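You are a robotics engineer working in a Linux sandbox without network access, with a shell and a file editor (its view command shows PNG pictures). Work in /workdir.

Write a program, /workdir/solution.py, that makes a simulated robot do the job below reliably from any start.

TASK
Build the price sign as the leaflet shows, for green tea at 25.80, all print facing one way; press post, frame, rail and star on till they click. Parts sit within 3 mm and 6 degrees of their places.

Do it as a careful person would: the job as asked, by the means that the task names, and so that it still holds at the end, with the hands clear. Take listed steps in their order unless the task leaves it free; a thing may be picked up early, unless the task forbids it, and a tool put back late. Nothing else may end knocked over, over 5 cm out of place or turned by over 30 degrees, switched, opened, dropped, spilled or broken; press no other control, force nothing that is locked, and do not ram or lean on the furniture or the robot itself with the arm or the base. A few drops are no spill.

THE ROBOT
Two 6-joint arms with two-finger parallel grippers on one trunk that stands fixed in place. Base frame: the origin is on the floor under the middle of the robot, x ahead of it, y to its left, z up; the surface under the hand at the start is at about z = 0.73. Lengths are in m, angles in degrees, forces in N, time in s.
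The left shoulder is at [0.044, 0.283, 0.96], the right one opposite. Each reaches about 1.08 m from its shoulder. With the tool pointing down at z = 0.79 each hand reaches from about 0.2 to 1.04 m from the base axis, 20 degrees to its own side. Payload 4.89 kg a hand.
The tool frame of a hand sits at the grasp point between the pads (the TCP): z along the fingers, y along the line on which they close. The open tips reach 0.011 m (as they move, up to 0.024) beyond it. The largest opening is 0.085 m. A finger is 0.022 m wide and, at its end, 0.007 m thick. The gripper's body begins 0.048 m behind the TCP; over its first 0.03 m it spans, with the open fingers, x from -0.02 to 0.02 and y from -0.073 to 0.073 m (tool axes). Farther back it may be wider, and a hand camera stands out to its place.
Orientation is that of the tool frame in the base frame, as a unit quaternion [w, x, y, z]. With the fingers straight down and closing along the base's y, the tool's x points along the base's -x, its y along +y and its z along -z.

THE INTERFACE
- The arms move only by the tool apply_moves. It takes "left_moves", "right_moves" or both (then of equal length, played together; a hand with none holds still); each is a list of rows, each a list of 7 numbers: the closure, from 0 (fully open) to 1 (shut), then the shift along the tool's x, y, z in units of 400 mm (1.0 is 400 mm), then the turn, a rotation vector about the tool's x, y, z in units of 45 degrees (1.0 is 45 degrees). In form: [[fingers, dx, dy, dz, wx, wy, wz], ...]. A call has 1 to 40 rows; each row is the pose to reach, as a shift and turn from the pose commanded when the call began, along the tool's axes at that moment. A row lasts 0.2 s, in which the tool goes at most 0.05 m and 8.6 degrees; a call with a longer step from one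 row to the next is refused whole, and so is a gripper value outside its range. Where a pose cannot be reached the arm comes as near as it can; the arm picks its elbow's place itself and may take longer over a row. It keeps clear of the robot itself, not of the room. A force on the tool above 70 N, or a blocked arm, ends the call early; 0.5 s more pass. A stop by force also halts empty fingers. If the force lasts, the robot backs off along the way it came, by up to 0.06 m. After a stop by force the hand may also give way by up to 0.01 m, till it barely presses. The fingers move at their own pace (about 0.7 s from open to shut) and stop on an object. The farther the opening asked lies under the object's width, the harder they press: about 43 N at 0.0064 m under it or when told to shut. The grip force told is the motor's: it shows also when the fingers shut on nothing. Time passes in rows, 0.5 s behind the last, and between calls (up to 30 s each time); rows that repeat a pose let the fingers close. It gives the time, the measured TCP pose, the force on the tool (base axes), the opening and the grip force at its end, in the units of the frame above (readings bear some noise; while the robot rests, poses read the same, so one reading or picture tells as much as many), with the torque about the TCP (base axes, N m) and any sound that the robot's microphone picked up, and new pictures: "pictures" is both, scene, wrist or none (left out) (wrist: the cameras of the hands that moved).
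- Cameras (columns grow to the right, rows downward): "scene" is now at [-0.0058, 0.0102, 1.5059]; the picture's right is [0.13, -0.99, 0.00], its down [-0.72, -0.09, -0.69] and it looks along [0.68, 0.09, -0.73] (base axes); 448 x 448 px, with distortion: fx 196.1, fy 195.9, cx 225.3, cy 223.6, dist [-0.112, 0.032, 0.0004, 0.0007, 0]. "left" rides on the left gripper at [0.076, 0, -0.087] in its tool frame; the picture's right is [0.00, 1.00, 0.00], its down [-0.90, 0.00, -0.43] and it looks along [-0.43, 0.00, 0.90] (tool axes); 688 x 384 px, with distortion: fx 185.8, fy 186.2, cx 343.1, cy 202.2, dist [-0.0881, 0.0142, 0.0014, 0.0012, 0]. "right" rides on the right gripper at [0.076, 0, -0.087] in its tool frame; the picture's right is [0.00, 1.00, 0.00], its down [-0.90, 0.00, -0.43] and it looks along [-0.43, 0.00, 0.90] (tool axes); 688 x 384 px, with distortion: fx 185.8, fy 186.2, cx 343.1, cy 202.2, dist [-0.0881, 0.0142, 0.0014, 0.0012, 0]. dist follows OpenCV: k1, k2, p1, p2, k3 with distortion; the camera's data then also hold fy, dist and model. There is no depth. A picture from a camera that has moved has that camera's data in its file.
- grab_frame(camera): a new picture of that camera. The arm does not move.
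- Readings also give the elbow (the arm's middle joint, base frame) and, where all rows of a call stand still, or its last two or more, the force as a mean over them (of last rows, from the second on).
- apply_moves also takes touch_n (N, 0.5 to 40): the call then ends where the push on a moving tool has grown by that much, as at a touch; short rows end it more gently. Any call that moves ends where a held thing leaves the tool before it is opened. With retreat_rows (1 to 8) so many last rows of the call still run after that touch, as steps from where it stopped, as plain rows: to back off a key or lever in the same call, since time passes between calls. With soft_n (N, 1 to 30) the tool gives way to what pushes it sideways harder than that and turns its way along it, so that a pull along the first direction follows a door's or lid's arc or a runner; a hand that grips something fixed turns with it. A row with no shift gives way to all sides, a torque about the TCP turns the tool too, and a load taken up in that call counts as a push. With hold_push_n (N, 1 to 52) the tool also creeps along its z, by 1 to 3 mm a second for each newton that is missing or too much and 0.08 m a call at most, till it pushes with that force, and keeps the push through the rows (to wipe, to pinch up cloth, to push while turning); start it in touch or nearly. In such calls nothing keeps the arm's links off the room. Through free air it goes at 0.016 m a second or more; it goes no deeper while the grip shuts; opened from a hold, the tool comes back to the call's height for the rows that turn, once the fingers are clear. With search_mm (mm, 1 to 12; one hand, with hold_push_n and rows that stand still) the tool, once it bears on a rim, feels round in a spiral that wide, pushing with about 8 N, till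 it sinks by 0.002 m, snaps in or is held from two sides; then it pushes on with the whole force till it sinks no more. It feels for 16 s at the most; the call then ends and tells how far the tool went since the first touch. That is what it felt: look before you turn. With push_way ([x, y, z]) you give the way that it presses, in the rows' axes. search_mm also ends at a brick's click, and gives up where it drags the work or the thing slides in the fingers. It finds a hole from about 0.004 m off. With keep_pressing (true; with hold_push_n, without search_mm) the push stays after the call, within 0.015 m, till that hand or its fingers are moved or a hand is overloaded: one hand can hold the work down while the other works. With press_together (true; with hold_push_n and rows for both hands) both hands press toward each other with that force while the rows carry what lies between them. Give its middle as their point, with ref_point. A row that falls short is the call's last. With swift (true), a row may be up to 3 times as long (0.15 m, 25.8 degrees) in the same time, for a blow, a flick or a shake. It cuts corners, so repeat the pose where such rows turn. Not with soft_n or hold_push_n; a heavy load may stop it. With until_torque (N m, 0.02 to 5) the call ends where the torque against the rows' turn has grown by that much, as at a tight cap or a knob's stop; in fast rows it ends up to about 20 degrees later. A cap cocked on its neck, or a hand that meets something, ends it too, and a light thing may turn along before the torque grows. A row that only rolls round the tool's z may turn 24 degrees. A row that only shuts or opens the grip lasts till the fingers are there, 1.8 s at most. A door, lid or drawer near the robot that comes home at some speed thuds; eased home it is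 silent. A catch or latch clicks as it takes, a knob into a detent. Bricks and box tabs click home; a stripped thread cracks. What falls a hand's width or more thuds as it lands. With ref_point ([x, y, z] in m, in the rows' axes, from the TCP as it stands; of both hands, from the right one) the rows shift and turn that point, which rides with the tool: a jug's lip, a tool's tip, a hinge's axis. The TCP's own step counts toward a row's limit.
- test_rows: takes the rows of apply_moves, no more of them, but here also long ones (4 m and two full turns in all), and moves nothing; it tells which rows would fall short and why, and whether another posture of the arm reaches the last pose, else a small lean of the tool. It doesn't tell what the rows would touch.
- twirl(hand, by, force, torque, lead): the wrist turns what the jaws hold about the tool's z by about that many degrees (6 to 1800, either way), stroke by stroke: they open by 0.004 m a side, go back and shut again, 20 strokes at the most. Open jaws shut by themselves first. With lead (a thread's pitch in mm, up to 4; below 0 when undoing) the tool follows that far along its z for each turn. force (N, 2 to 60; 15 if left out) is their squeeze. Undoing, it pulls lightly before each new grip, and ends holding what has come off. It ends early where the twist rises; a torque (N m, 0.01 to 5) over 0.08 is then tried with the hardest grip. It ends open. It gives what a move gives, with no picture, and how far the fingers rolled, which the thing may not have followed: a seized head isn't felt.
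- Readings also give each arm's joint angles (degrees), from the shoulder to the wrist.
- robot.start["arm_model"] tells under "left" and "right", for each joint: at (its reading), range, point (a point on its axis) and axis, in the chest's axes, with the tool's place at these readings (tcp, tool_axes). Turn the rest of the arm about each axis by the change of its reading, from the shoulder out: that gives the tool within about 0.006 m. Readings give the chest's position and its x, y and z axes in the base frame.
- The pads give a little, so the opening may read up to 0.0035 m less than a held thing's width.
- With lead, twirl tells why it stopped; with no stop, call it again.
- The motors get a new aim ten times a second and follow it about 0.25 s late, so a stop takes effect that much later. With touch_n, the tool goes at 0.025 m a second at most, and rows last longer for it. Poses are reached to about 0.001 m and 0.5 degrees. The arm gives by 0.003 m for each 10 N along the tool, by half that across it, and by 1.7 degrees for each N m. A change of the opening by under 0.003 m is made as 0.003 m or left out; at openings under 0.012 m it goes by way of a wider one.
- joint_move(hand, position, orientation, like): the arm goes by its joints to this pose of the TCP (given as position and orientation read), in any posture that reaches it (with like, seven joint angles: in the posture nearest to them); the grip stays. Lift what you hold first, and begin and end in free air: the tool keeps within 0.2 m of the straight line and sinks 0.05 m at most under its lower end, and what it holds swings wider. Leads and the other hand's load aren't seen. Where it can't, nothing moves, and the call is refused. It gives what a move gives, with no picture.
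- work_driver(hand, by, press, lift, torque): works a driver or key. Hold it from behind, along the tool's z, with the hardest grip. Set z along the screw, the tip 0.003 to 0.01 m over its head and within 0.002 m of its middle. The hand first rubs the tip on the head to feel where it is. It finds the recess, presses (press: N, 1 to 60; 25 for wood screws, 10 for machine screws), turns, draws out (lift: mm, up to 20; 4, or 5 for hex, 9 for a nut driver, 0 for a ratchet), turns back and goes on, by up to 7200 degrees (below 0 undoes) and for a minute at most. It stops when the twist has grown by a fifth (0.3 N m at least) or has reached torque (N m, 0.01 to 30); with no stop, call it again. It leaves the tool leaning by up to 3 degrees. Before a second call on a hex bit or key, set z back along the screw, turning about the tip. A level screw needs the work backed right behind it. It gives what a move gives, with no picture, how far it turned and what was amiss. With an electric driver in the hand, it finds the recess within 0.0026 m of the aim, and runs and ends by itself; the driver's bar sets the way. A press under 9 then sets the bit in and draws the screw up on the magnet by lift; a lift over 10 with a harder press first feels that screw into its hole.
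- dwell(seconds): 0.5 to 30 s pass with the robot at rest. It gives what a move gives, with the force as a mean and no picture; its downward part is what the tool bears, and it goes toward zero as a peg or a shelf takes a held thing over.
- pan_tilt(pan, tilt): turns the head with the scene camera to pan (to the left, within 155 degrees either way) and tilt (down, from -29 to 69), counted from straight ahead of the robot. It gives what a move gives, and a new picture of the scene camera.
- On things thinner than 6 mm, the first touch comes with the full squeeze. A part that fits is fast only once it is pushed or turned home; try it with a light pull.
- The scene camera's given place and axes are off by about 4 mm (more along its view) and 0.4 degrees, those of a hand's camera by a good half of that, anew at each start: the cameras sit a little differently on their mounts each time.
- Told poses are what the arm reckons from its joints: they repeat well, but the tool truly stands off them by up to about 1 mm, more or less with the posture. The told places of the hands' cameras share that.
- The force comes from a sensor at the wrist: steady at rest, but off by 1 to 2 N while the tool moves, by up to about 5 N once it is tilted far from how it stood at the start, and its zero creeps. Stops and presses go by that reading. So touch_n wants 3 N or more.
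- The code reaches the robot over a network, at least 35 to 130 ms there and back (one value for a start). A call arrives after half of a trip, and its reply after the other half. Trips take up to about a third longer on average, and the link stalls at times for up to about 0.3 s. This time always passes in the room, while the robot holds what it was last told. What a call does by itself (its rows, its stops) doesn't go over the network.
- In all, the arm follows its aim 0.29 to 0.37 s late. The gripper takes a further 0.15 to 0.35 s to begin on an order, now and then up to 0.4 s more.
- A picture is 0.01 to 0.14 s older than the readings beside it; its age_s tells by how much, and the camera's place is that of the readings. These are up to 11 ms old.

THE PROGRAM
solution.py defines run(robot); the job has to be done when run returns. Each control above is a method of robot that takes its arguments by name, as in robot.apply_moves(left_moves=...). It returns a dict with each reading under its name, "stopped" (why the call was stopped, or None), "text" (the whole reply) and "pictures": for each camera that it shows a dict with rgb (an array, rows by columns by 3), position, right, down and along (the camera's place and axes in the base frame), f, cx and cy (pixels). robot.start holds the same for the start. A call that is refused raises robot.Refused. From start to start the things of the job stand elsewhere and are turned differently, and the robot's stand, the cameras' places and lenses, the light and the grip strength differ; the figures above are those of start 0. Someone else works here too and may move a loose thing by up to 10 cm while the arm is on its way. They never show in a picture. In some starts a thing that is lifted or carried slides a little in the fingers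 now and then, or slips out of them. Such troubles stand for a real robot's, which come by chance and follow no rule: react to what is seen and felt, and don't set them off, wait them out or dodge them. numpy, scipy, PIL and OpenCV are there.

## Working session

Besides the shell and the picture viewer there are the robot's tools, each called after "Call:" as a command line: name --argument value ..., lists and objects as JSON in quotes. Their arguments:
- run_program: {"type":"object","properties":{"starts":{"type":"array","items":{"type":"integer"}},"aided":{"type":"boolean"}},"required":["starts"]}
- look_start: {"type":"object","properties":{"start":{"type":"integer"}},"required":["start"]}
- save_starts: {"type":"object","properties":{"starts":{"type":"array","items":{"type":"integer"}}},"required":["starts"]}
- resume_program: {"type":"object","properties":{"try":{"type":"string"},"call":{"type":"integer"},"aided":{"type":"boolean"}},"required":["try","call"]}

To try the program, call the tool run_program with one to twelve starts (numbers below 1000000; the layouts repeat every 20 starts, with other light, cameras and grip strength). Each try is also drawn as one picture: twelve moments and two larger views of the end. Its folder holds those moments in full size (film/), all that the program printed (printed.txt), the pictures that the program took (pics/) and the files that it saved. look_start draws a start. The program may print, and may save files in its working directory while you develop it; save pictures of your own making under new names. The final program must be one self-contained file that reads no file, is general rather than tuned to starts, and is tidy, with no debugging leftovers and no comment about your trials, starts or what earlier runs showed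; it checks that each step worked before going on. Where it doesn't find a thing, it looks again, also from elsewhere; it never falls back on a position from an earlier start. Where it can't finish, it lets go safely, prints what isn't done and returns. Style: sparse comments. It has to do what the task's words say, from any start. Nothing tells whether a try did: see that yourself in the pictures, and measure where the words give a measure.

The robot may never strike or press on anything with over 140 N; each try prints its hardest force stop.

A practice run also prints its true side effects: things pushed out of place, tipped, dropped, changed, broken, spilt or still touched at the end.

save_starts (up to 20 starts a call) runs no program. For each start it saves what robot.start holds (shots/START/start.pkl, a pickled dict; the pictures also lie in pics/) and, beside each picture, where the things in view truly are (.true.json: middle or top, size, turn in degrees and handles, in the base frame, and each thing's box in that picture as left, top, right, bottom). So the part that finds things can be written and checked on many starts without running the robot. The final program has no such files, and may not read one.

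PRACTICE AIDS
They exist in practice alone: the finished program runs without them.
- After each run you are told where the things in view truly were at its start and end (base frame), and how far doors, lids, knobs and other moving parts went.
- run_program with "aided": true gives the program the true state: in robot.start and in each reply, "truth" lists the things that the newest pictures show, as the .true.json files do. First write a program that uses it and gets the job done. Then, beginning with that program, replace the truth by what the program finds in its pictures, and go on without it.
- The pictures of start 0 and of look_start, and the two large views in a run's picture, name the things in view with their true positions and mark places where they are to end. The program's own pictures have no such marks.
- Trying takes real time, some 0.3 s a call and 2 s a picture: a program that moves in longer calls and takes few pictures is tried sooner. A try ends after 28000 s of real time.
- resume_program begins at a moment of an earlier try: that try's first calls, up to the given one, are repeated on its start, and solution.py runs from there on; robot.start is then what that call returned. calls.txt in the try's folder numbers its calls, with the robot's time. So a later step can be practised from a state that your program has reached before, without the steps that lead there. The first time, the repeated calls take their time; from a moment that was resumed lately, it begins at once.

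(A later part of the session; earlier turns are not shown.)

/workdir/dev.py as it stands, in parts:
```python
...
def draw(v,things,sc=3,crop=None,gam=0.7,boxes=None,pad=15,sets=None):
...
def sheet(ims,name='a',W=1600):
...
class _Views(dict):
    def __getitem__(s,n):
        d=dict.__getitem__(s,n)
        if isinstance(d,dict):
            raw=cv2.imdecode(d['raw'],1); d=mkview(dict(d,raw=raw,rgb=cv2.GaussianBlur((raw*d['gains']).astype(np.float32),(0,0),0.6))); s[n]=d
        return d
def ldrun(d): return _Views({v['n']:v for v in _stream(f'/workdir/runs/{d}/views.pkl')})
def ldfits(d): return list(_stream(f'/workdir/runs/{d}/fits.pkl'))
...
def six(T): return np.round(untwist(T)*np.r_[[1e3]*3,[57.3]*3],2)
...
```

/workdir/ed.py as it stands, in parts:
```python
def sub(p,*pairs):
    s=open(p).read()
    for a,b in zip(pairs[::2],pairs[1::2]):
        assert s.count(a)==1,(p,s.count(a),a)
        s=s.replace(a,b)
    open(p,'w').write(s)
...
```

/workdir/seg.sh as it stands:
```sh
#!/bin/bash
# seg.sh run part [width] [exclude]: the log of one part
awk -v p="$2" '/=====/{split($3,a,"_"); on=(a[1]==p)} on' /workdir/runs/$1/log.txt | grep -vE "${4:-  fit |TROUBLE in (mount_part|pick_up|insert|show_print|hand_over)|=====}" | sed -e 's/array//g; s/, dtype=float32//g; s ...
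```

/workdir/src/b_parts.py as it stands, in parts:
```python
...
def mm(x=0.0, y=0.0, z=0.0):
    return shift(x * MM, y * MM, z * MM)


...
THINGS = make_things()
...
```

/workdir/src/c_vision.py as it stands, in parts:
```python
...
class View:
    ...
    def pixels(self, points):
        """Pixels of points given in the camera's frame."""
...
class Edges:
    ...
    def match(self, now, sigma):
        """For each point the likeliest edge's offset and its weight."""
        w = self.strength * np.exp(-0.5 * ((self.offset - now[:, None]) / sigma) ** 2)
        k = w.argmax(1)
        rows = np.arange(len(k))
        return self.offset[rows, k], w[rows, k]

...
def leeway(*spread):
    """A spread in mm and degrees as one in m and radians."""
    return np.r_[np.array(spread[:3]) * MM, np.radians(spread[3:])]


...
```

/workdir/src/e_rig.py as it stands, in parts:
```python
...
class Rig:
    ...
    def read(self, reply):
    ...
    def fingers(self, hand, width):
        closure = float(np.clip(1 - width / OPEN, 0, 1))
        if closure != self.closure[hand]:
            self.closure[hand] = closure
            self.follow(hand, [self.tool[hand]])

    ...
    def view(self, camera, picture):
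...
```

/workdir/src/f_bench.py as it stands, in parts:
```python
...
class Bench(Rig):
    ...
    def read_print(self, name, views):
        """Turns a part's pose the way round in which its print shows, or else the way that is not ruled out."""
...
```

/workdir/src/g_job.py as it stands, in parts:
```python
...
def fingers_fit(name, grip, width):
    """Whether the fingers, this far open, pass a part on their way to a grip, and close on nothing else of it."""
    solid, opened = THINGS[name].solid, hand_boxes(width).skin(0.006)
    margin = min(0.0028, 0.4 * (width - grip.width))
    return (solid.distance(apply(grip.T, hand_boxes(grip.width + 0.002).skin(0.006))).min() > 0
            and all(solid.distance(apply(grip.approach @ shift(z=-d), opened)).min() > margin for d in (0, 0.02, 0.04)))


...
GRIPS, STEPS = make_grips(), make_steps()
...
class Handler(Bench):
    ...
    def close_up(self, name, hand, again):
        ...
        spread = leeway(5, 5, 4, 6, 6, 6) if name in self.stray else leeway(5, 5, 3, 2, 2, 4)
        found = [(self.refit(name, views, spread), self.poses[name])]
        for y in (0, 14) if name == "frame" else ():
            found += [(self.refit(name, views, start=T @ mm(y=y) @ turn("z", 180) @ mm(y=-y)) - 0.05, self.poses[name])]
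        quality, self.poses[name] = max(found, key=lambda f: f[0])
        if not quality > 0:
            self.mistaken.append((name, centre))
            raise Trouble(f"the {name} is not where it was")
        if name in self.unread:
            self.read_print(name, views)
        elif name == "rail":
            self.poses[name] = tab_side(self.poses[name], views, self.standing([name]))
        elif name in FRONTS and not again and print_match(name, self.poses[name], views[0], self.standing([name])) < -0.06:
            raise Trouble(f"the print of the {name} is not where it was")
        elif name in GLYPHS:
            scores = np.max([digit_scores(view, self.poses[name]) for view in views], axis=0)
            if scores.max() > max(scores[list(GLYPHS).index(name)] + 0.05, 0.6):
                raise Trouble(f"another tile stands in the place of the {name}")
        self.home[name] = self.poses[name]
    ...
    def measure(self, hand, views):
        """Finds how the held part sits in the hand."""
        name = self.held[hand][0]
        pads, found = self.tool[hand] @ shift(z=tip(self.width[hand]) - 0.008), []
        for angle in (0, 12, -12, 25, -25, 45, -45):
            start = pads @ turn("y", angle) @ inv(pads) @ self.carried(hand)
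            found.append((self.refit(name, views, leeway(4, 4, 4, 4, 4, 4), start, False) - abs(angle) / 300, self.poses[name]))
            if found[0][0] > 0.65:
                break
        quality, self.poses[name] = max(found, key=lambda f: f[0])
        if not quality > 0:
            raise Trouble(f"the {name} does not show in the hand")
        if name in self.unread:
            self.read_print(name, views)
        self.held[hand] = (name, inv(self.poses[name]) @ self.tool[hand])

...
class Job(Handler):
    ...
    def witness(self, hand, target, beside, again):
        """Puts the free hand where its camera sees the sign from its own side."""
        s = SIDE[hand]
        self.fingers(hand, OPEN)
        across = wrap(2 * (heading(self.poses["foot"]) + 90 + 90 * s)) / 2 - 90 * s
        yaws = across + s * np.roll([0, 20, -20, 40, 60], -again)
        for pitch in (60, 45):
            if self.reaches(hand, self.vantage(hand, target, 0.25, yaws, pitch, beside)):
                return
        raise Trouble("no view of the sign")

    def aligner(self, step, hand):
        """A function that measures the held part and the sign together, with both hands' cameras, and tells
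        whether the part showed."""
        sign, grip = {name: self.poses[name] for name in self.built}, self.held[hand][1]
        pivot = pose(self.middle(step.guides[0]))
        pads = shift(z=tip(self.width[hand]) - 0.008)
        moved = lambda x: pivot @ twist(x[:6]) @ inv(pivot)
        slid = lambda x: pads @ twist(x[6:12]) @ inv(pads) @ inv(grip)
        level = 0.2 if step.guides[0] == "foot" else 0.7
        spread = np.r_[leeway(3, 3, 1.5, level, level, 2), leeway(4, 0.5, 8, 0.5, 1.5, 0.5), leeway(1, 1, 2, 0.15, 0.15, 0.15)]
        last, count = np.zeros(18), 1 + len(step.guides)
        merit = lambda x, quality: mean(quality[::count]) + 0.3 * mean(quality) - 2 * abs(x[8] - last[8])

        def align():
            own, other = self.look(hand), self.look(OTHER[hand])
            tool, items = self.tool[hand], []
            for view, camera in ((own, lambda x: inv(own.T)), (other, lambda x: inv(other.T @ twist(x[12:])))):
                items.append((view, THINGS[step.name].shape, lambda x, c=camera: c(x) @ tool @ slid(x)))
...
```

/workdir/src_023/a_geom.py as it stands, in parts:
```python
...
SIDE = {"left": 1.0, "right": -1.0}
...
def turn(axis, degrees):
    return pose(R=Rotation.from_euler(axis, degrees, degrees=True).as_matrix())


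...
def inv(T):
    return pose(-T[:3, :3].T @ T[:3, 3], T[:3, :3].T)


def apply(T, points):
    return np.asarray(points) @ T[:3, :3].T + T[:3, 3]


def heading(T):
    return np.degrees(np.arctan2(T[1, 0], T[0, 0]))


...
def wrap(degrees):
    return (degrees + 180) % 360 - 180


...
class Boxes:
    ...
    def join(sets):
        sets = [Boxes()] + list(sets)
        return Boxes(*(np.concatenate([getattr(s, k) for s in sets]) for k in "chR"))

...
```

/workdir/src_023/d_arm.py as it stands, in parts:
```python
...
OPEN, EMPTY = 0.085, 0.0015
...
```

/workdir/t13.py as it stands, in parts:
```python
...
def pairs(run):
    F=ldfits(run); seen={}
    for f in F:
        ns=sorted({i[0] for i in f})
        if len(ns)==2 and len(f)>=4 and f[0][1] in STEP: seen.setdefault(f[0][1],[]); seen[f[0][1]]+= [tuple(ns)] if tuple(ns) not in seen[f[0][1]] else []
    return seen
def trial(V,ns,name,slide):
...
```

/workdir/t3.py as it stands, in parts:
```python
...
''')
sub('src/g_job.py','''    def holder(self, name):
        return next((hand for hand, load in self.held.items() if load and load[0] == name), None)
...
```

```bash
cd /workdir && cat > /tmp/s6.py <<'E'
exec(open('dev.py').read())
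ims=[]
for run,ns in (('023_start67',[23,24,25,26,29,30]),('023_start74',[26,27,28,29])):
    V=ldrun(run); F=ldfits(run)
    for n in ns:
        fs=[f for f in F if any(i[0]==n for i in f)]; v=V[n]
        C=[c for k,nm,_,c in fs[0] if k==n and nm=='post'][0]; u=v.pixels(apply(C,np.array([[0,0,0.03]])))[0]; r=62 if n%2==(run[-2:]=='67') else 48
        u=np.clip(u,r,v.size-r)
        ims.append(cv2.resize(draw(v,[(THINGS['post'].shape,v.T@C)],4,[u[0]-r,u[1]-r,u[0]+r,u[1]+r]),(385,385),interpolation=cv2.INTER_AREA))
sheet(ims)
E
OMP_NUM_THREADS=1 python3 /tmp/s6.py
```

```text
(no output)
```

View /workdir/v/a.png

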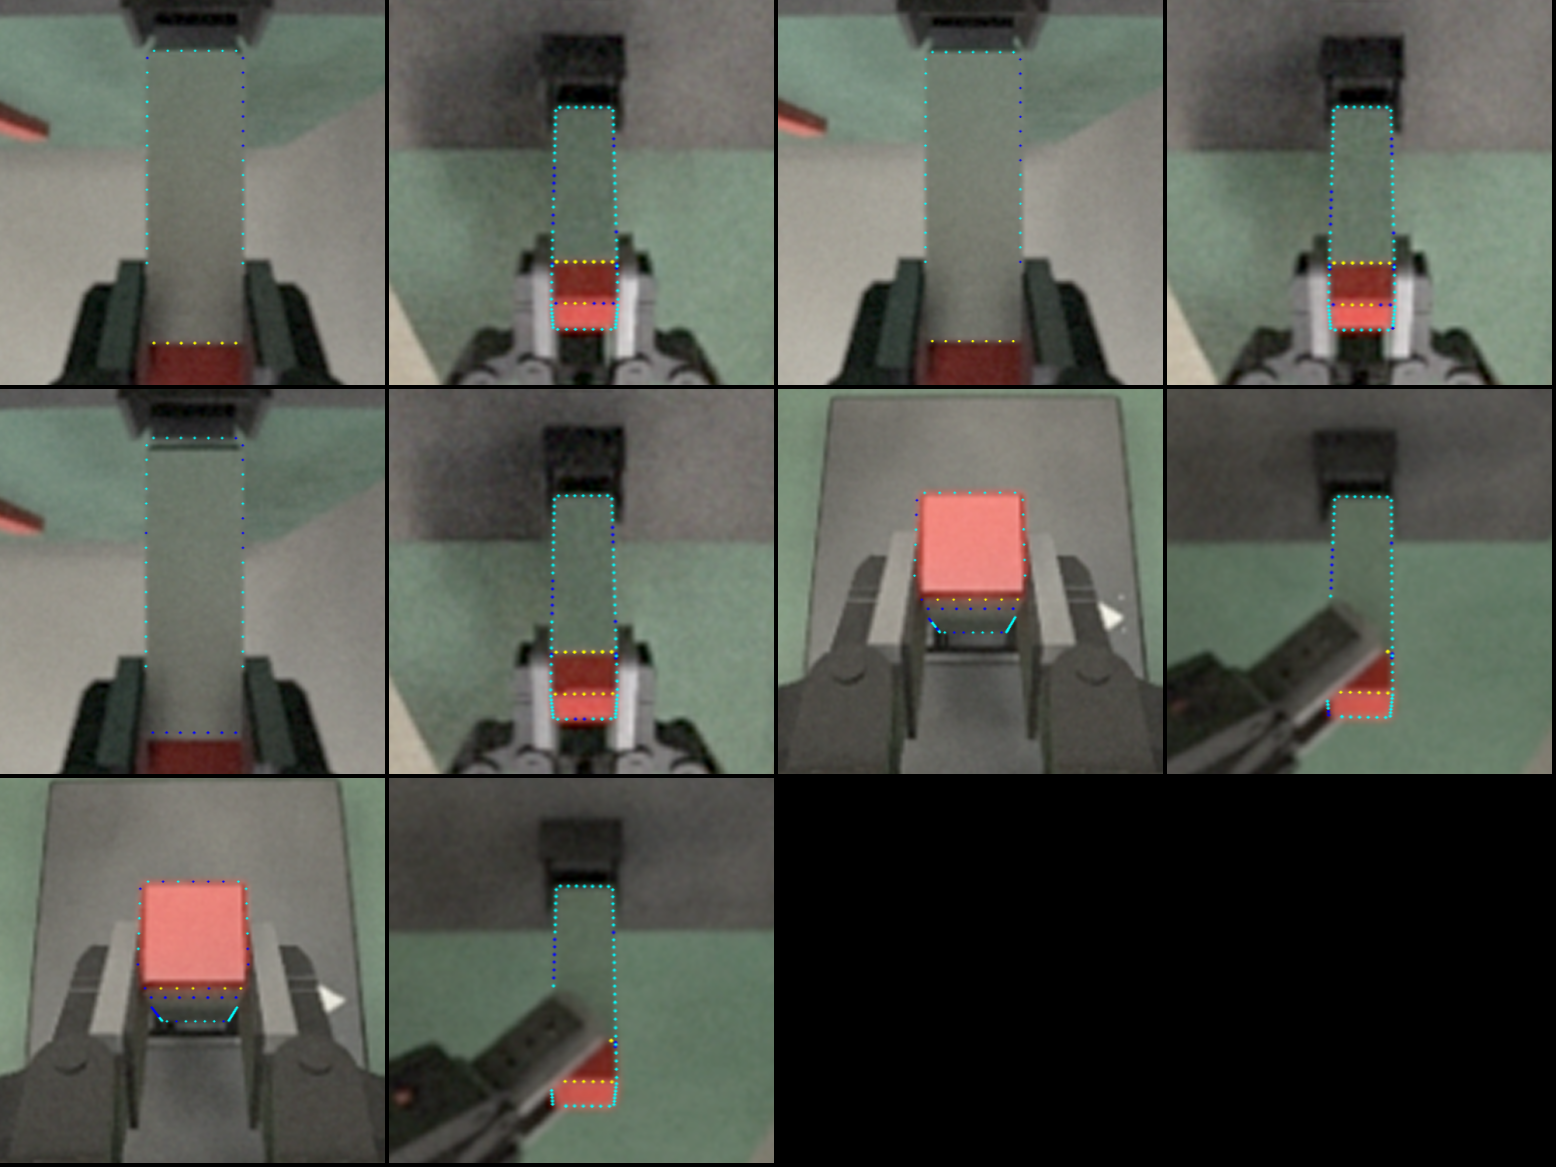

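```bash
cd /workdir && cat > /tmp/s7.py <<'E'
import re,glob,itertools,numpy as np
pen=[abs(a)/300 for a in (0,12,-12,25,-25,45,-45)]; n=0
for f in sorted(glob.glob('runs/0[12]*/log.txt')):
    if f[5:8]<'017': continue
    L=[re.match(r'\[(\d+)\] refit (\S+) (\S+) \[(.*?)\] yaw (\S+) lean (\S+)(?: truth (\[.*?\]))?',l) for l in open(f)]
    for k,g in itertools.groupby([m for m in L if m],key=lambda m:(m[1],m[2])):
        g=list(g)
        if len(g)!=7: continue
        n+=1; q=np.array([float(m[3]) for m in g]); b=(q-pen).argmax(); P=np.array([[float(x) for x in m[4].split()] for m in g])
        if b and q[b]>0 and (np.linalg.norm(P[b]-P[0])>1.2 or not q[0]):
            t=np.array(eval(g[0][7]))*1e3 if g[0][7] else P[0]*np.nan
            print(f[5:-8],k,'first %.2f best[%d] %.2f'%(q[0],b,q[b]),'d %.1f'%np.linalg.norm(P[b]-P[0]),'yaw/lean',g[0][5],g[0][6],'->',g[b][5],g[b][6],'err %.1f -> %.1f'%(np.linalg.norm(P[0]-t),np.linalg.norm(P[b]-t)))
print(n)
E
python3 /tmp/s7.py; cat t13.py
```

```text
023_start69 ('74', 'post') first 0.62 best[2] 0.70 d 3.6 yaw/lean -13.5 30.3 -> -13.5 23.8 err 2.5 -> 2.7
71
import sys
exec(open('dev.py').read())
STEP={s.name:s for s in STEPS}
def pairs(run):
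    F=ldfits(run); seen={}
    for f in F:
        ns=sorted({i[0] for i in f})
        if len(ns)==2 and len(f)>=4 and f[0][1] in STEP: seen.setdefault(f[0][1],[]); seen[f[0][1]]+= [tuple(ns)] if tuple(ns) not in seen[f[0][1]] else []
    return seen
def trial(V,ns,name,slide):
    own,other=V[ns[0]],V[ns[1]]; hand=own.hand
    j=Job.__new__(Job); j.poses=dict(own.poses); j.held=dict(own.held); j.tool=dict(own.tools)
    j.built=['foot']+[s.name for s in STEPS[:[s.name for s in STEPS].index(name)]]
    j.width={hand:GRIPS[name][0].width}; j.look=lambda c: own if c==hand else other
    pads=shift(z=tip(j.width[hand])-0.008)
    g=j.held[hand][1]; j.held[hand]=(name,g@pads@slide@inv(pads))
    try: ok=j.aligner(STEP[name],hand)()
    except Trouble: return None,None
    return ok,inv(j.poses[STEP[name].guides[0]])@j.carried(hand)
tot={}
for run in sys.argv[2:]:
    V=ldrun(run)
    for name,ps in pairs(run).items():
        if sys.argv[1]!='all' and name not in sys.argv[1].split(','): continue
        for ns in (ps[0],ps[-1]):
            ok,ref=trial(V,ns,name,np.eye(4)); row=[]
            for z,a in ((6,0),(10,0),(14,0),(19,0)):
                k,T=trial(V,ns,name,mm(z=z)@turn('y',a))
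                e=np.abs(six(inv(ref)@T)[:3]).max() if k is not None and ref is not None else 99
                row.append('%4.1f%s'%(e,' ' if k else '?')); t=tot.setdefault(name,[0,0,0]); t[0]+=1; t[1]+=bool(k and e>2); t[2]+=not k
            if any(r[-1]=='?' or float(r)>2 for r in row) or not ok: print(run,name,ns,ok,*row,flush=True)
print('name: [trials, wrong, unseen]',tot)
```

```bash
cd /workdir && python3 - <<'E'
exec(open('ed.py').read())
sub('src/g_job.py','if found[0][0] > 0.65:','if found[0][0] > 0.45:',
'''        """Puts the free hand where its camera sees the sign from its own side."""
        s = SIDE[hand]
        self.fingers(hand, OPEN)
        across = wrap(2 * (heading(self.poses["foot"]) + 90 + 90 * s)) / 2 - 90 * s
        yaws = across + s * np.roll([0, 20, -20, 40, 60], -again)
''','''        """Puts the free hand where its camera sees the sign, along the line on which the other hand closes."""
        easy = -60 * SIDE[hand]
        self.fingers(hand, OPEN)
        along = easy + wrap(2 * (heading(beside @ turn("z", 90)) - easy)) / 2
        yaws = np.roll(sorted(along + np.arange(-60, 61, 20), key=lambda a: abs(a - along) + 0.5 * abs(a - easy))[:5], -again)
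''','leeway(4, 0.5, 8, 0.5, 1.5, 0.5)','leeway(4, 0.5, 8, 0.5, PITCH, 0.5)')
E
cat > t14.py <<'E'
# t14.py names runs: aligner with the part turned in the pads, for several pitch spreads
import sys
names=sys.argv[1].split(','); runs=sys.argv[2:]; sys.argv=['','none']; exec(open('t13.py').read())
res={}
for run in runs:
    V=ldrun(run)
    for name,ps in pairs(run).items():
        if name not in names: continue
        ns=ps[-1]; PITCH=1.5; ok,ref=trial(V,ns,name,np.eye(4))
        if not ok: continue
        for PITCH in (1.5,3,5):
            for z,a in ((0,0),(0,6),(0,-6),(8,0),(5,4)):
                k,T=trial(V,ns,name,mm(z=z)@turn('y',a))
                e=np.abs(six(inv(ref)@T)[:2]).max() if k else 9
                res.setdefault((name,PITCH),{}).setdefault((z,a),[]).append(e)
for k,r in sorted(res.items()): print(k,' | '.join('%s %.1f/%.1f/%d'%(p,np.median(e),np.max(e),np.sum(np.array(e)>1.5)) for p,e in r.items()),len(e))
E
(OMP_NUM_THREADS=1 timeout 570 python3 t14.py post 021_start4{0,1,2,3,4,5,6,7,8,9} 022_start5{0,1,2,3,4,5} > /tmp/a.txt 2>&1 & OMP_NUM_THREADS=1 timeout 570 python3 t14.py .,5,yuan,star 021_start4{0,1,2,3,4} > /tmp/b.txt 2>&1; wait); cat /tmp/[ab].txt
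```

```text
name: [trials, wrong, unseen] {}
Traceback (most recent call last):
  File "/workdir/t14.py", line 16, in <module>
    for k,r in sorted(res.items()): print(k,' | '.join('%s %.1f/%.1f/%d'%(p,np.median(e),np.max(e),np.sum(np.array(e)>1.5)) for p,e in r.items()),len(e))
                                                                                                                                                  ~~~^^^
TypeError: object of type 'numpy.float64' has no len()
name: [trials, wrong, unseen] {}
Traceback (most recent call last):
  File "/workdir/t14.py", line 16, in <module>
    for k,r in sorted(res.items()): print(k,' | '.join('%s %.1f/%.1f/%d'%(p,np.median(e),np.max(e),np.sum(np.array(e)>1.5)) for p,e in r.items()),len(e))
                                                                                                                                                  ~~~^^^
TypeError: object of type 'numpy.float64' has no len()
```

```bash
cd /workdir && sed -i 's/for p,e in r.items()),len(e))/for p,e in r.items()))/' t14.py && (OMP_NUM_THREADS=1 timeout 570 python3 t14.py post 021_start4{0,1,2,3,4,5,6,7,8,9} 022_start5{0,1,2,3,4,5} > /tmp/a.txt 2>&1 & OMP_NUM_THREADS=1 timeout 570 python3 t14.py .,5,yuan,star 021_start4{0,1,2,3,4} > /tmp/b.txt 2>&1; wait); cat /tmp/[ab].txt
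```

```text
name: [trials, wrong, unseen] {}
('post', 1.5) (0, 0) 0.0/0.0/0 | (0, 6) 4.3/6.9/15 | (0, -6) 3.9/9.0/16 | (8, 0) 0.1/0.2/0 | (5, 4) 0.9/4.3/7
('post', 3) (0, 0) 0.1/0.4/0 | (0, 6) 0.3/5.8/2 | (0, -6) 0.3/1.7/1 | (8, 0) 0.1/0.7/0 | (5, 4) 0.2/0.7/0
('post', 5) (0, 0) 0.1/0.7/0 | (0, 6) 0.2/0.6/0 | (0, -6) 0.1/1.5/1 | (8, 0) 0.1/1.0/0 | (5, 4) 0.1/0.6/0
name: [trials, wrong, unseen] {}
('.', 1.5) (0, 0) 0.0/0.0/0 | (0, 6) 1.0/1.1/0 | (0, -6) 1.1/1.9/1 | (8, 0) 0.0/0.1/0 | (5, 4) 0.6/0.7/0
('.', 3) (0, 0) 0.0/0.1/0 | (0, 6) 0.4/0.5/0 | (0, -6) 0.4/0.7/0 | (8, 0) 0.1/0.1/0 | (5, 4) 0.2/0.3/0
('.', 5) (0, 0) 0.0/0.1/0 | (0, 6) 0.1/0.2/0 | (0, -6) 0.2/0.3/0 | (8, 0) 0.1/0.2/0 | (5, 4) 0.0/0.1/0
('5', 1.5) (0, 0) 0.0/0.0/0 | (0, 6) 2.1/3.0/4 | (0, -6) 2.3/2.8/4 | (8, 0) 0.0/0.1/0 | (5, 4) 1.1/1.7/1
('5', 3) (0, 0) 0.0/0.1/0 | (0, 6) 0.5/1.0/0 | (0, -6) 0.7/1.3/0 | (8, 0) 0.1/0.2/0 | (5, 4) 0.3/0.5/0
('5', 5) (0, 0) 0.0/0.2/0 | (0, 6) 0.1/0.4/0 | (0, -6) 0.3/0.6/0 | (8, 0) 0.1/0.2/0 | (5, 4) 0.1/0.2/0
('star', 1.5) (0, 0) 0.0/0.0/0 | (0, 6) 2.0/3.0/4 | (0, -6) 1.5/2.1/2 | (8, 0) 0.0/0.0/0 | (5, 4) 0.7/1.0/0
('star', 3) (0, 0) 0.0/0.0/0 | (0, 6) 0.3/0.4/0 | (0, -6) 0.3/0.5/0 | (8, 0) 0.0/0.0/0 | (5, 4) 0.2/0.3/0
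('star', 5) (0, 0) 0.0/0.1/0 | (0, 6) 0.1/0.2/0 | (0, -6) 0.1/0.2/0 | (8, 0) 0.0/0.1/0 | (5, 4) 0.0/0.1/0
('yuan', 1.5) (0, 0) 0.0/0.0/0 | (0, 6) 1.1/5.8/2 | (0, -6) 2.2/4.8/5 | (8, 0) 0.0/0.3/0 | (5, 4) 0.6/3.1/1
('yuan', 3) (0, 0) 0.1/0.3/0 | (0, 6) 0.4/2.0/2 | (0, -6) 0.5/2.7/1 | (8, 0) 0.0/0.2/0 | (5, 4) 0.3/0.7/0
('yuan', 5) (0, 0) 0.1/0.3/0 | (0, 6) 0.2/0.6/0 | (0, -6) 0.1/0.4/0 | (8, 0) 0.1/0.3/0 | (5, 4) 0.1/0.4/0
```

```bash
cd /workdir && sed -i 's/0.5, PITCH, 0.5/0.5, 4, 0.5/' src/g_job.py && (OMP_NUM_THREADS=1 timeout 570 python3 t13.py all 021_start45 022_start53 023_start67 > /tmp/a.txt 2>&1 & OMP_NUM_THREADS=1 timeout 570 python3 t13.py all 021_start41 022_start57 > /tmp/b.txt 2>&1; wait); cat /tmp/[ab].txt | cut -c1-260
```

```text
021_start45 yuan (74, 75) True  0.0   0.1  16.4  26.7 
022_start53 . (59, 60) True  2.4  10.8?  5.8  19.9 
023_start67 yuan (93, 94) False  6.0? 10.0? 13.9? 18.9?
023_start67 yuan (105, 106) True  0.1   0.8   1.0  22.5?
name: [trials, wrong, unseen] {'post': [24, 0, 0], 'frame': [24, 0, 0], '.': [24, 3, 1], '2': [24, 0, 0], '5': [24, 0, 0], '8': [24, 0, 0], '0': [24, 0, 0], 'yuan': [24, 2, 5], 'card': [24, 0, 0], 'rail': [24, 0, 0], 'star': [24, 0, 0]}
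021_start41 5 (52, 53) True  0.1   0.1   3.0   3.1 
022_start57 yuan (103, 104) True  0.1   0.1  16.6  16.6 
name: [trials, wrong, unseen] {'post': [16, 0, 0], 'frame': [16, 0, 0], '.': [16, 0, 0], '2': [16, 0, 0], '5': [16, 2, 0], '8': [16, 0, 0], '0': [16, 0, 0], 'yuan': [16, 2, 0], 'card': [16, 0, 0], 'rail': [16, 0, 0], 'star': [16, 0, 0]}
```

```bash
cd /workdir && sed -i 's/0.5, 4, 0.5/0.5, 1.5, 0.5/' src/g_job.py && (OMP_NUM_THREADS=1 timeout 570 python3 t13.py .,5,yuan 021_start45 022_start53 023_start67 > /tmp/a.txt 2>&1 & OMP_NUM_THREADS=1 timeout 570 python3 t13.py .,5,yuan 021_start41 022_start57 > /tmp/b.txt 2>&1; wait); sed -i 's/8, 0.5, 1.5, 0.5/8, 0.5, 4, 0.5/' src/g_job.py; grep -n "leeway(4, 0.5" src/g_job.py | cut -c1-150; cat /tmp/[ab].txt | cut -c1-260
```

```text
460:        spread = np.r_[leeway(3, 3, 1.5, level, level, 2), leeway(4, 0.5, 8, 0.5, 4, 0.5), leeway(1, 1, 2, 0.15, 0.15, 0.15)]
021_start45 yuan (74, 75) True  0.1   0.0  16.4  26.7 
022_start53 . (59, 60) True  2.2   0.6   4.5  20.1 
023_start67 yuan (93, 94) False  6.0? 10.0? 13.9? 18.9?
023_start67 yuan (105, 106) True  0.7   2.2   2.1  22.5?
name: [trials, wrong, unseen] {'.': [24, 3, 0], '5': [24, 0, 0], 'yuan': [24, 4, 5]}
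021_start41 5 (52, 53) True  0.1   0.1   3.0   3.0 
022_start57 yuan (103, 104) True  0.1   0.0  16.5  16.6 
name: [trials, wrong, unseen] {'.': [16, 0, 0], '5': [16, 2, 0], 'yuan': [16, 2, 0]}
```

```bash
cd /workdir && ./seg.sh 023_start69 . 190 "  fit |TROUBLE in (mount_part|pick_up|hand_over|insert)|=====|refit . 0.00|search " | head -50; echo; ./seg.sh 023_start60 frame 170 "  fit |TROUBLE in (mount_part|pick_up|hand_over|insert)|=====|refit frame 0.00|search " | head -40
```

```text
[264] refit . 0.64 [ 490.2 -251.2  769.2] yaw -88.4 lean 0.5 truth [0.492, -0.252, 0.768] -88.0
[267] refit . 0.59 [ 489.7 -251.1  769.5] yaw -88.4 lean 0.9 truth [0.492, -0.252, 0.768] -88.0
[270] took . right cost 0.00 open 26 width 6.1 [ 0.9 -1.1  0.2]
[273] DELIBERATE DROP . [ 0.48 -0.14  0.87]
[274] TRUTH moved point tile [0.482, -0.142, 0.899] -125.0 -> [0.408, -0.122, 0.733] -80.0 90
[276] TROUBLE in travel the . has left the right hand
[286] found again . stray [ 405.7 -122.6  737.2] yaw 99.1 lean 90.8 truth [0.408, -0.122, 0.733] -80.0
[290] refit . 0.69 [ 406.  -122.3  733.1] yaw 99.4 lean 90.0 truth [0.408, -0.122, 0.733] -80.0
[290] print . False [([0., 0.]), ([0., 0.]), ([-0.13, -0.21]), ([-0.12, -0.08])]
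[293] refit . 0.71 [ 406.2 -122.3  733.2] yaw -80.7 lean 90.0 truth [0.408, -0.122, 0.733] -80.0
[296] took . right cost 1.02 open 34 width 14.1 [-0.1 -1.1  2.4]
[298] met right 6 tool [ 0.66 -0.03  0.98] z [-0.43  0.85 -0.3 ]
[301] refit . 0.73 [660.4  -0.4 981.6] yaw -6.0 lean 116.6 truth [0.661, -0.001, 0.981] -2.0
[301] print . False [([0.58, 0.  ]), ([-0.39,  0.  ]), ([ 0.  , -0.18]), ([0. , 0.5])]
[303] met right 0 tool [ 0.64 -0.01  1.07] z [ 0.77  0.27 -0.57]
[306] refit . 0.61 [ 660.2   -0.5 1069.8] yaw -67.2 lean 144.7 truth [0.66, -0.001, 1.07] -64.0
[306] refit . 0.46 [ 660.1   -2.  1067.2] yaw -65.8 lean 133.7 truth [0.66, -0.001, 1.07] -64.0
[306] refit . 0.54 [ 656.9   -1.7 1071.6] yaw -66.3 lean 152.7 truth [0.66, -0.001, 1.07] -64.0
[306] refit . 0.41 [ 661.6   -2.1 1062.6] yaw -66.2 lean 120.9 truth [0.66, -0.001, 1.07] -64.0
[306] refit . 0.50 [ 651.8   -3.5 1073. ] yaw -66.0 lean 163.3 truth [0.66, -0.001, 1.07] -64.0
[306] refit . 0.36 [ 665.4   -1.  1054.2] yaw -64.8 lean 102.7 truth [0.66, -0.001, 1.07] -64.0
[306] refit . 0.34 [ 649.5   -4.7 1073.1] yaw -65.7 lean 169.1 truth [0.66, -0.001, 1.07] -64.0
[306] print . False [([0., 0.]), ([0., 0.]), ([-0.34, -0.13]), ([-0.38, -0.12])]
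[306] TROUBLE in show_print the print on the . cannot be read
[308] met right 0 tool [ 0.64 -0.01  1.07] z [ 0.77  0.26 -0.58]
[311] refit . 0.63 [ 660.1   -0.2 1069.9] yaw -66.2 lean 143.8 truth [0.66, -0.001, 1.07] -64.0
[311] refit . 0.48 [ 659.6   -0.9 1067.3] yaw -66.4 lean 133.2 truth [0.66, -0.001, 1.07] -64.0
[311] refit . 0.50 [ 657.1   -1.5 1071.8] yaw -65.5 lean 151.4 truth [0.66, -0.001, 1.07] -64.0
[311] refit . 0.45 [ 661.4   -1.3 1063. ] yaw -66.5 lean 121.0 truth [0.66, -0.001, 1.07] -64.0
[311] refit . 0.45 [ 651.1   -3.3 1073.3] yaw -66.1 lean 163.2 truth [0.66, -0.001, 1.07] -64.0
[311] refit . 0.39 [ 666.1   -1.6 1054.8] yaw -68.0 lean 103.2 truth [0.66, -0.001, 1.07] -64.0
[311] refit . 0.33 [ 650.7   -3.4 1073.2] yaw -65.7 lean 168.9 truth [0.66, -0.001, 1.07] -64.0
[311] print . False [([0., 0.]), ([0., 0.]), ([-0.28, -0.13]), ([-0.4 , -0.11])]
[313] met right 6 tool [ 0.66 -0.03  0.98] z [-0.44  0.85 -0.3 ]
[316] refit . 0.73 [660.2  -0.3 980.7] yaw -4.1 lean 118.6 truth [0.661, -0.001, 0.98] 1.0
[316] print . False [([0.57, 0.  ]), ([-0.38,  0.  ]), ([ 0.  , -0.34]), ([0.  , 0.51])]
[316] TROUBLE in show_print the print on the . cannot be read
[318] met right 6 tool [ 0.66 -0.03  0.98] z [-0.46  0.85 -0.26]
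[321] refit . 0.67 [660.2  -0.3 980.1] yaw -5.3 lean 117.0 truth [0.661, -0.001, 0.98] 4.0
[321] print . False [([0.58, 0.  ]), ([-0.37,  0.  ]), ([ 0.  , -0.18]), ([0.  , 0.53])]
[323] met right 0 tool [ 0.64 -0.01  1.07] z [ 0.75  0.31 -0.58]
[326] refit . 0.56 [ 660.2   -0.2 1070. ] yaw -65.2 lean 144.2 truth [0.66, 0.0, 1.07] -62.0
[326] refit . 0.49 [ 659.6   -0.9 1067.4] yaw -66.2 lean 133.9 truth [0.66, 0.0, 1.07] -62.0
[326] refit . 0.53 [ 655.4   -1.4 1072.5] yaw -65.2 lean 155.5 truth [0.66, 0.0, 1.07] -62.0
[326] refit . 0.42 [ 661.2   -1.  1062.7] yaw -66.8 lean 120.7 truth [0.66, 0.0, 1.07] -62.0
[326] refit . 0.42 [ 651.5   -5.1 1073.8] yaw -66.2 lean 163.8 truth [0.66, 0.0, 1.07] -62.0
[326] refit . 0.32 [ 665.5   -1.  1054.2] yaw -62.7 lean 101.1 truth [0.66, 0.0, 1.07] -62.0
[326] print . False [([0., 0.]), ([0., 0.]), ([-0.34, -0.13]), ([-0.45, -0.12])]
[326] TROUBLE in show_print the print on the . cannot be read
[331] put away

[106] refit frame 0.86 [788.8 280.1 816.5] yaw -105.0 lean 0.5 truth [0.789, 0.28, 0.813] -105.0
[106] refit frame 0.61 [816.  273.2 816.7] yaw 74.8 lean 0.5 truth [0.789, 0.28, 0.813] -105.0
[109] refit frame 0.82 [789.2 280.2 816.4] yaw -105.1 lean 0.3 truth [0.789, 0.28, 0.813] -105.0
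[112] took frame left cost 0.00 open 35 width 16.0 [ 0.   0.  -0.1]
[114] DELIBERATE DROP frame [0.77 0.26 0.81]
[115] TRUTH moved sign frame [0.765, 0.265, 0.88] -110.0 -> [0.833, 0.234, 0.786] -92.0 84
[117] TROUBLE in travel the frame has left the left hand
[150] found again frame stray [834.5 232.8 786.8] yaw -92.0 lean 83.3 truth [0.833, 0.234, 0.786] -92.0
[154] refit frame 0.72 [834.  234.2 786.9] yaw -92.2 lean 83.8 truth [0.833, 0.234, 0.786] -92.0
[154] refit frame 0.49 [836.8 234.3 759.2] yaw 88.0 lean 83.6 truth [0.833, 0.234, 0.786] -92.0
[157] refit frame 0.68 [833.6 233.6 787.3] yaw -92.1 lean 83.6 truth [0.833, 0.234, 0.786] -92.0
[160] took frame left cost 1.30 open 26 width 8.0 [ 0.4 -0.1 -0.1]
[163] met left 0 tool [0.71 0.05 0.93] z [ 0.51 -0.55 -0.66]
[166] refit frame 0.60 [687.4  40.3 906.3] yaw -150.3 lean 45.3 truth [0.688, 0.041, 0.906] -150.0
[166] refit frame 0.38 [682.9  47.3 914.2] yaw -155.3 lean 42.6 truth [0.688, 0.041, 0.906] -150.0
[168] refit frame 0.60 [687.1  40.2 906.2] yaw -150.3 lean 45.2 truth [0.687, 0.041, 0.906] -150.0
[168] refit frame 0.33 [681.7  45.9 912.9] yaw -154.9 lean 42.7 truth [0.687, 0.041, 0.906] -150.0
[171] TROUBLE in pinch the grip on the frame missed [(None, None), (0.008, 0.0348), (0.008, 0.0348)]
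[173] met left 0 tool [0.71 0.05 0.93] z [ 0.51 -0.56 -0.66]
[176] refit frame 0.56 [685.8  41.2 907.3] yaw -150.5 lean 45.0 truth [0.686, 0.042, 0.907] -150.0
[178] refit frame 0.56 [685.7  41.2 907.1] yaw -150.6 lean 44.8 truth [0.686, 0.042, 0.906] -150.0
[178] refit frame 0.31 [680.1  46.9 914.2] yaw -155.3 lean 42.7 truth [0.686, 0.042, 0.906] -150.0
[181] TROUBLE in pinch the grip on the frame missed [(None, None), (0.008, 0.0348), (0.008, 0.0348)]
[183] met left 0 tool [0.71 0.05 0.93] z [ 0.5  -0.56 -0.66]
[186] refit frame 0.60 [686.6  41.9 906.6] yaw -150.2 lean 44.6 truth [0.686, 0.042, 0.906] -150.0
[188] refit frame 0.59 [686.   41.5 906.4] yaw -150.2 lean 44.5 truth [0.686, 0.042, 0.905] -150.0
[188] refit frame 0.32 [681.   47.4 913.2] yaw -154.9 lean 41.6 truth [0.686, 0.042, 0.905] -150.0
[191] TROUBLE in pinch the grip on the frame missed [(None, None), (0.008, 0.0348), (0.008, 0.0348)]
[196] put away
[209] found again frame stray [704.1  61.8 773.1] yaw -90.7 lean 83.6 truth [0.702, 0.062, 0.772] -90.0
[214] refit frame 0.67 [704.   62.3 773.3] yaw -90.7 lean 83.9 truth [0.702, 0.062, 0.772] -90.0
[214] refit frame 0.43 [707.8  59.3 745.4] yaw 89.4 lean 83.1 truth [0.702, 0.062, 0.772] -90.0
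[217] refit frame 0.68 [703.9  62.6 773.3] yaw -90.7 lean 84.0 truth [0.702, 0.062, 0.772] -90.0
[220] took frame left cost 1.30 open 26 width 8.0 [ 0.4 -0.1 -0.4]
[223] met left 1 tool [ 0.42 -0.11  0.9 ] z [ 0.89  0.   -0.46]
[226] refit frame 0.69 [ 432.6 -142.3  905.5] yaw -68.2 lean 47.4 truth [0.432, -0.143, 0.905] -68.0
[228] refit frame 0.66 [ 432.6 -142.2  905.9] yaw -68.1 lean 47.6 truth [0.432, -0.143, 0.905] -68.0
[231] TROUBLE in pinch the grip on the frame missed [(None, None), (0.008, 0.0352), (0.008, 0.0352)]
[233] met left 1 tool [ 0.42 -0.11  0.9 ] z [ 0.89  0.   -0.45]
[236] refit frame 0.71 [ 430.5 -143.6  906.2] yaw -68.8 lean 46.8 truth [0.43, -0.145, 0.906] -69.0
```

```bash
cd /workdir && ./seg.sh 023_start60 frame 170 "  fit |TROUBLE in (mount_part|pick_up|hand_over|insert)|=====|refit frame 0.[0-4]|search " | tail -n 12; cat > /tmp/s8.py <<'E'
exec(open('dev.py').read())
run='023_start60'; V=ldrun(run); ims=[]
for n in V:
    d=dict.__getitem__(V,n); c=d['call'] if isinstance(d,dict) else d.call
    if c in (165,166,168,228,238):
        v=V[n]; h=[k for k,l in v.held.items() if l][0]; T=v.tools[h]@inv(v.held[h][1])
        print(n,c,v.hand,(inv(T)@v.tools['right']).round(3)[:3].tolist(), (v.held[h][1]).round(3)[:3].tolist())
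        ims.append(draw(v,[(THINGS['frame'].shape,T)],2,[150,0,540,384]))
sheet(ims[:4])
E
OMP_NUM_THREADS=1 python3 /tmp/s8.py
```

```text
[226] refit frame 0.69 [ 432.6 -142.3  905.5] yaw -68.2 lean 47.4 truth [0.432, -0.143, 0.905] -68.0
[228] refit frame 0.66 [ 432.6 -142.2  905.9] yaw -68.1 lean 47.6 truth [0.432, -0.143, 0.905] -68.0
[231] TROUBLE in pinch the grip on the frame missed [(None, None), (0.008, 0.0352), (0.008, 0.0352)]
[233] met left 1 tool [ 0.42 -0.11  0.9 ] z [ 0.89  0.   -0.45]
[236] refit frame 0.71 [ 430.5 -143.6  906.2] yaw -68.8 lean 46.8 truth [0.43, -0.145, 0.906] -69.0
[238] refit frame 0.63 [ 430.6 -143.6  906.6] yaw -68.6 lean 47.0 truth [0.43, -0.144, 0.906] -69.0
[241] took frame right cost 1.20 open 35 width 16.0 [-0.6  0.1  0.8]
[244] handed over to right {'left': 0.0172, 'right': 0.016}
[257] touch frame off goal [0.   0.34 3.  ] force [-0.9  0.  -1.3] width 16.0 True
[261]    reply {'hold_push_n': 42, 'push_way': [0.37296853712683004, -0.008991962608788654, 0.927800417612492]} None [] {'heard': 'snap'}
[261] pushed frame off goal [-0.6   0.74  1.4 ] force [-4.1 -4.4 38.5] width 16.0 False
[264] shows frame True [419.5  20.3 874.3] yaw 179.6 lean 0.0 truth [0.419, 0.021, 0.874] 180.0
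51 165 left [[0.915, -0.002, -0.403, 0.05], [-0.003, -1.0, -0.002, 0.013], [-0.403, 0.004, -0.915, 0.187]] [[1.0, 0.0, -0.005, -0.03], [0.005, -0.0, 1.0, -0.005], [0.0, -1.0, -0.0, 0.084]]
52 166 right [[0.915, -0.002, -0.403, 0.05], [-0.003, -1.0, -0.002, 0.013], [-0.403, 0.004, -0.915, 0.187]] [[1.0, 0.0, -0.005, -0.03], [0.005, -0.0, 1.0, -0.005], [0.0, -1.0, -0.0, 0.084]]
53 168 right [[0.911, 0.003, -0.413, 0.03], [0.005, -1.0, 0.004, 0.015], [-0.413, -0.006, -0.911, 0.141]] [[1.0, 0.002, -0.003, -0.03], [0.003, 0.012, 1.0, -0.007], [0.002, -1.0, 0.012, 0.085]]
69 228 right [[0.913, 0.005, -0.407, 0.03], [0.007, -1.0, 0.003, 0.014], [-0.407, -0.005, -0.913, 0.14]] [[-1.0, -0.0, 0.005, -0.029], [0.005, -0.002, 1.0, -0.008], [-0.0, 1.0, 0.002, 0.084]]
72 238 right [[0.914, 0.0, -0.406, 0.03], [0.001, -1.0, 0.003, 0.015], [-0.406, -0.003, -0.914, 0.14]] [[-1.0, -0.001, 0.002, -0.029], [0.002, 0.002, 1.0, -0.007], [-0.001, 1.0, -0.002, 0.084]]
```

View /workdir/v/a.png

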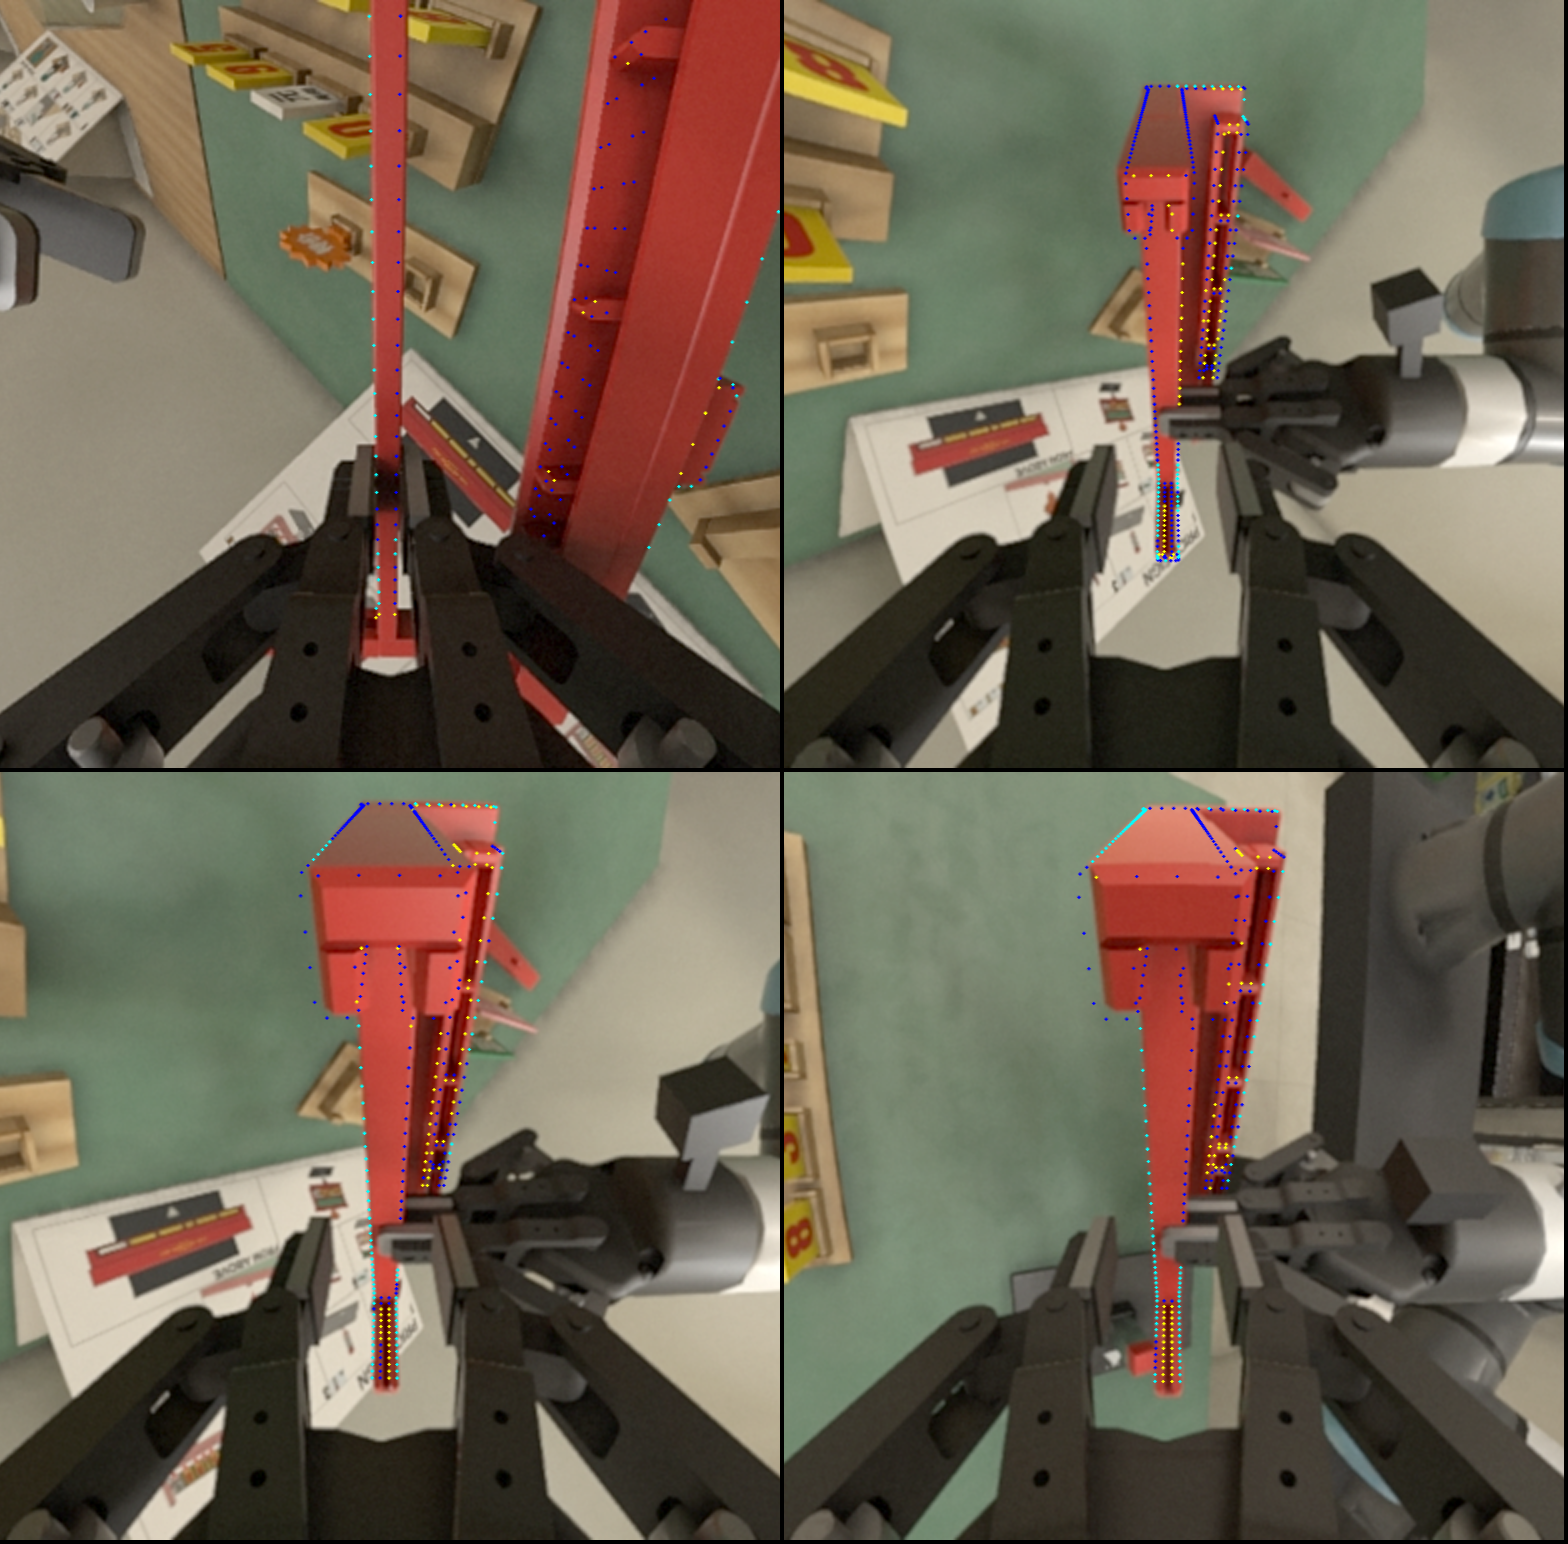

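```bash
cd /workdir && python3 - <<'E'
exec(open('dev.py').read())
for n,G in GRIPS.items(): print(n,len(G),[''.join('.X'[not fingers_fit(n,g,g.width+s)] for g in G) for s in (0.02,0.011)])
E
python3 - <<'E'
exec(open('/workdir/ed.py').read())
sub('/workdir/src/g_job.py','''        if name in self.unread:
            self.read_print(name, views)
        self.held[hand] =''','''        if name in self.unread:
            self.read_print(name, [view for view in views if view.hand != hand])
        self.held[hand] =''')
E
```

```text
foot 20 ['....................', '....................']
post 8 ['........', '........']
frame 10 ['.......XX.', '.......XX.']
card 10 ['..........', '..........']
rail 18 ['..................', '..................']
star 10 ['..........', '..........']
2 18 ['..................', '..................']
5 18 ['..................', '..................']
. 6 ['......', '......']
8 18 ['..................', '..................']
0 18 ['..................', '..................']
yuan 18 ['..................', '..................']
```

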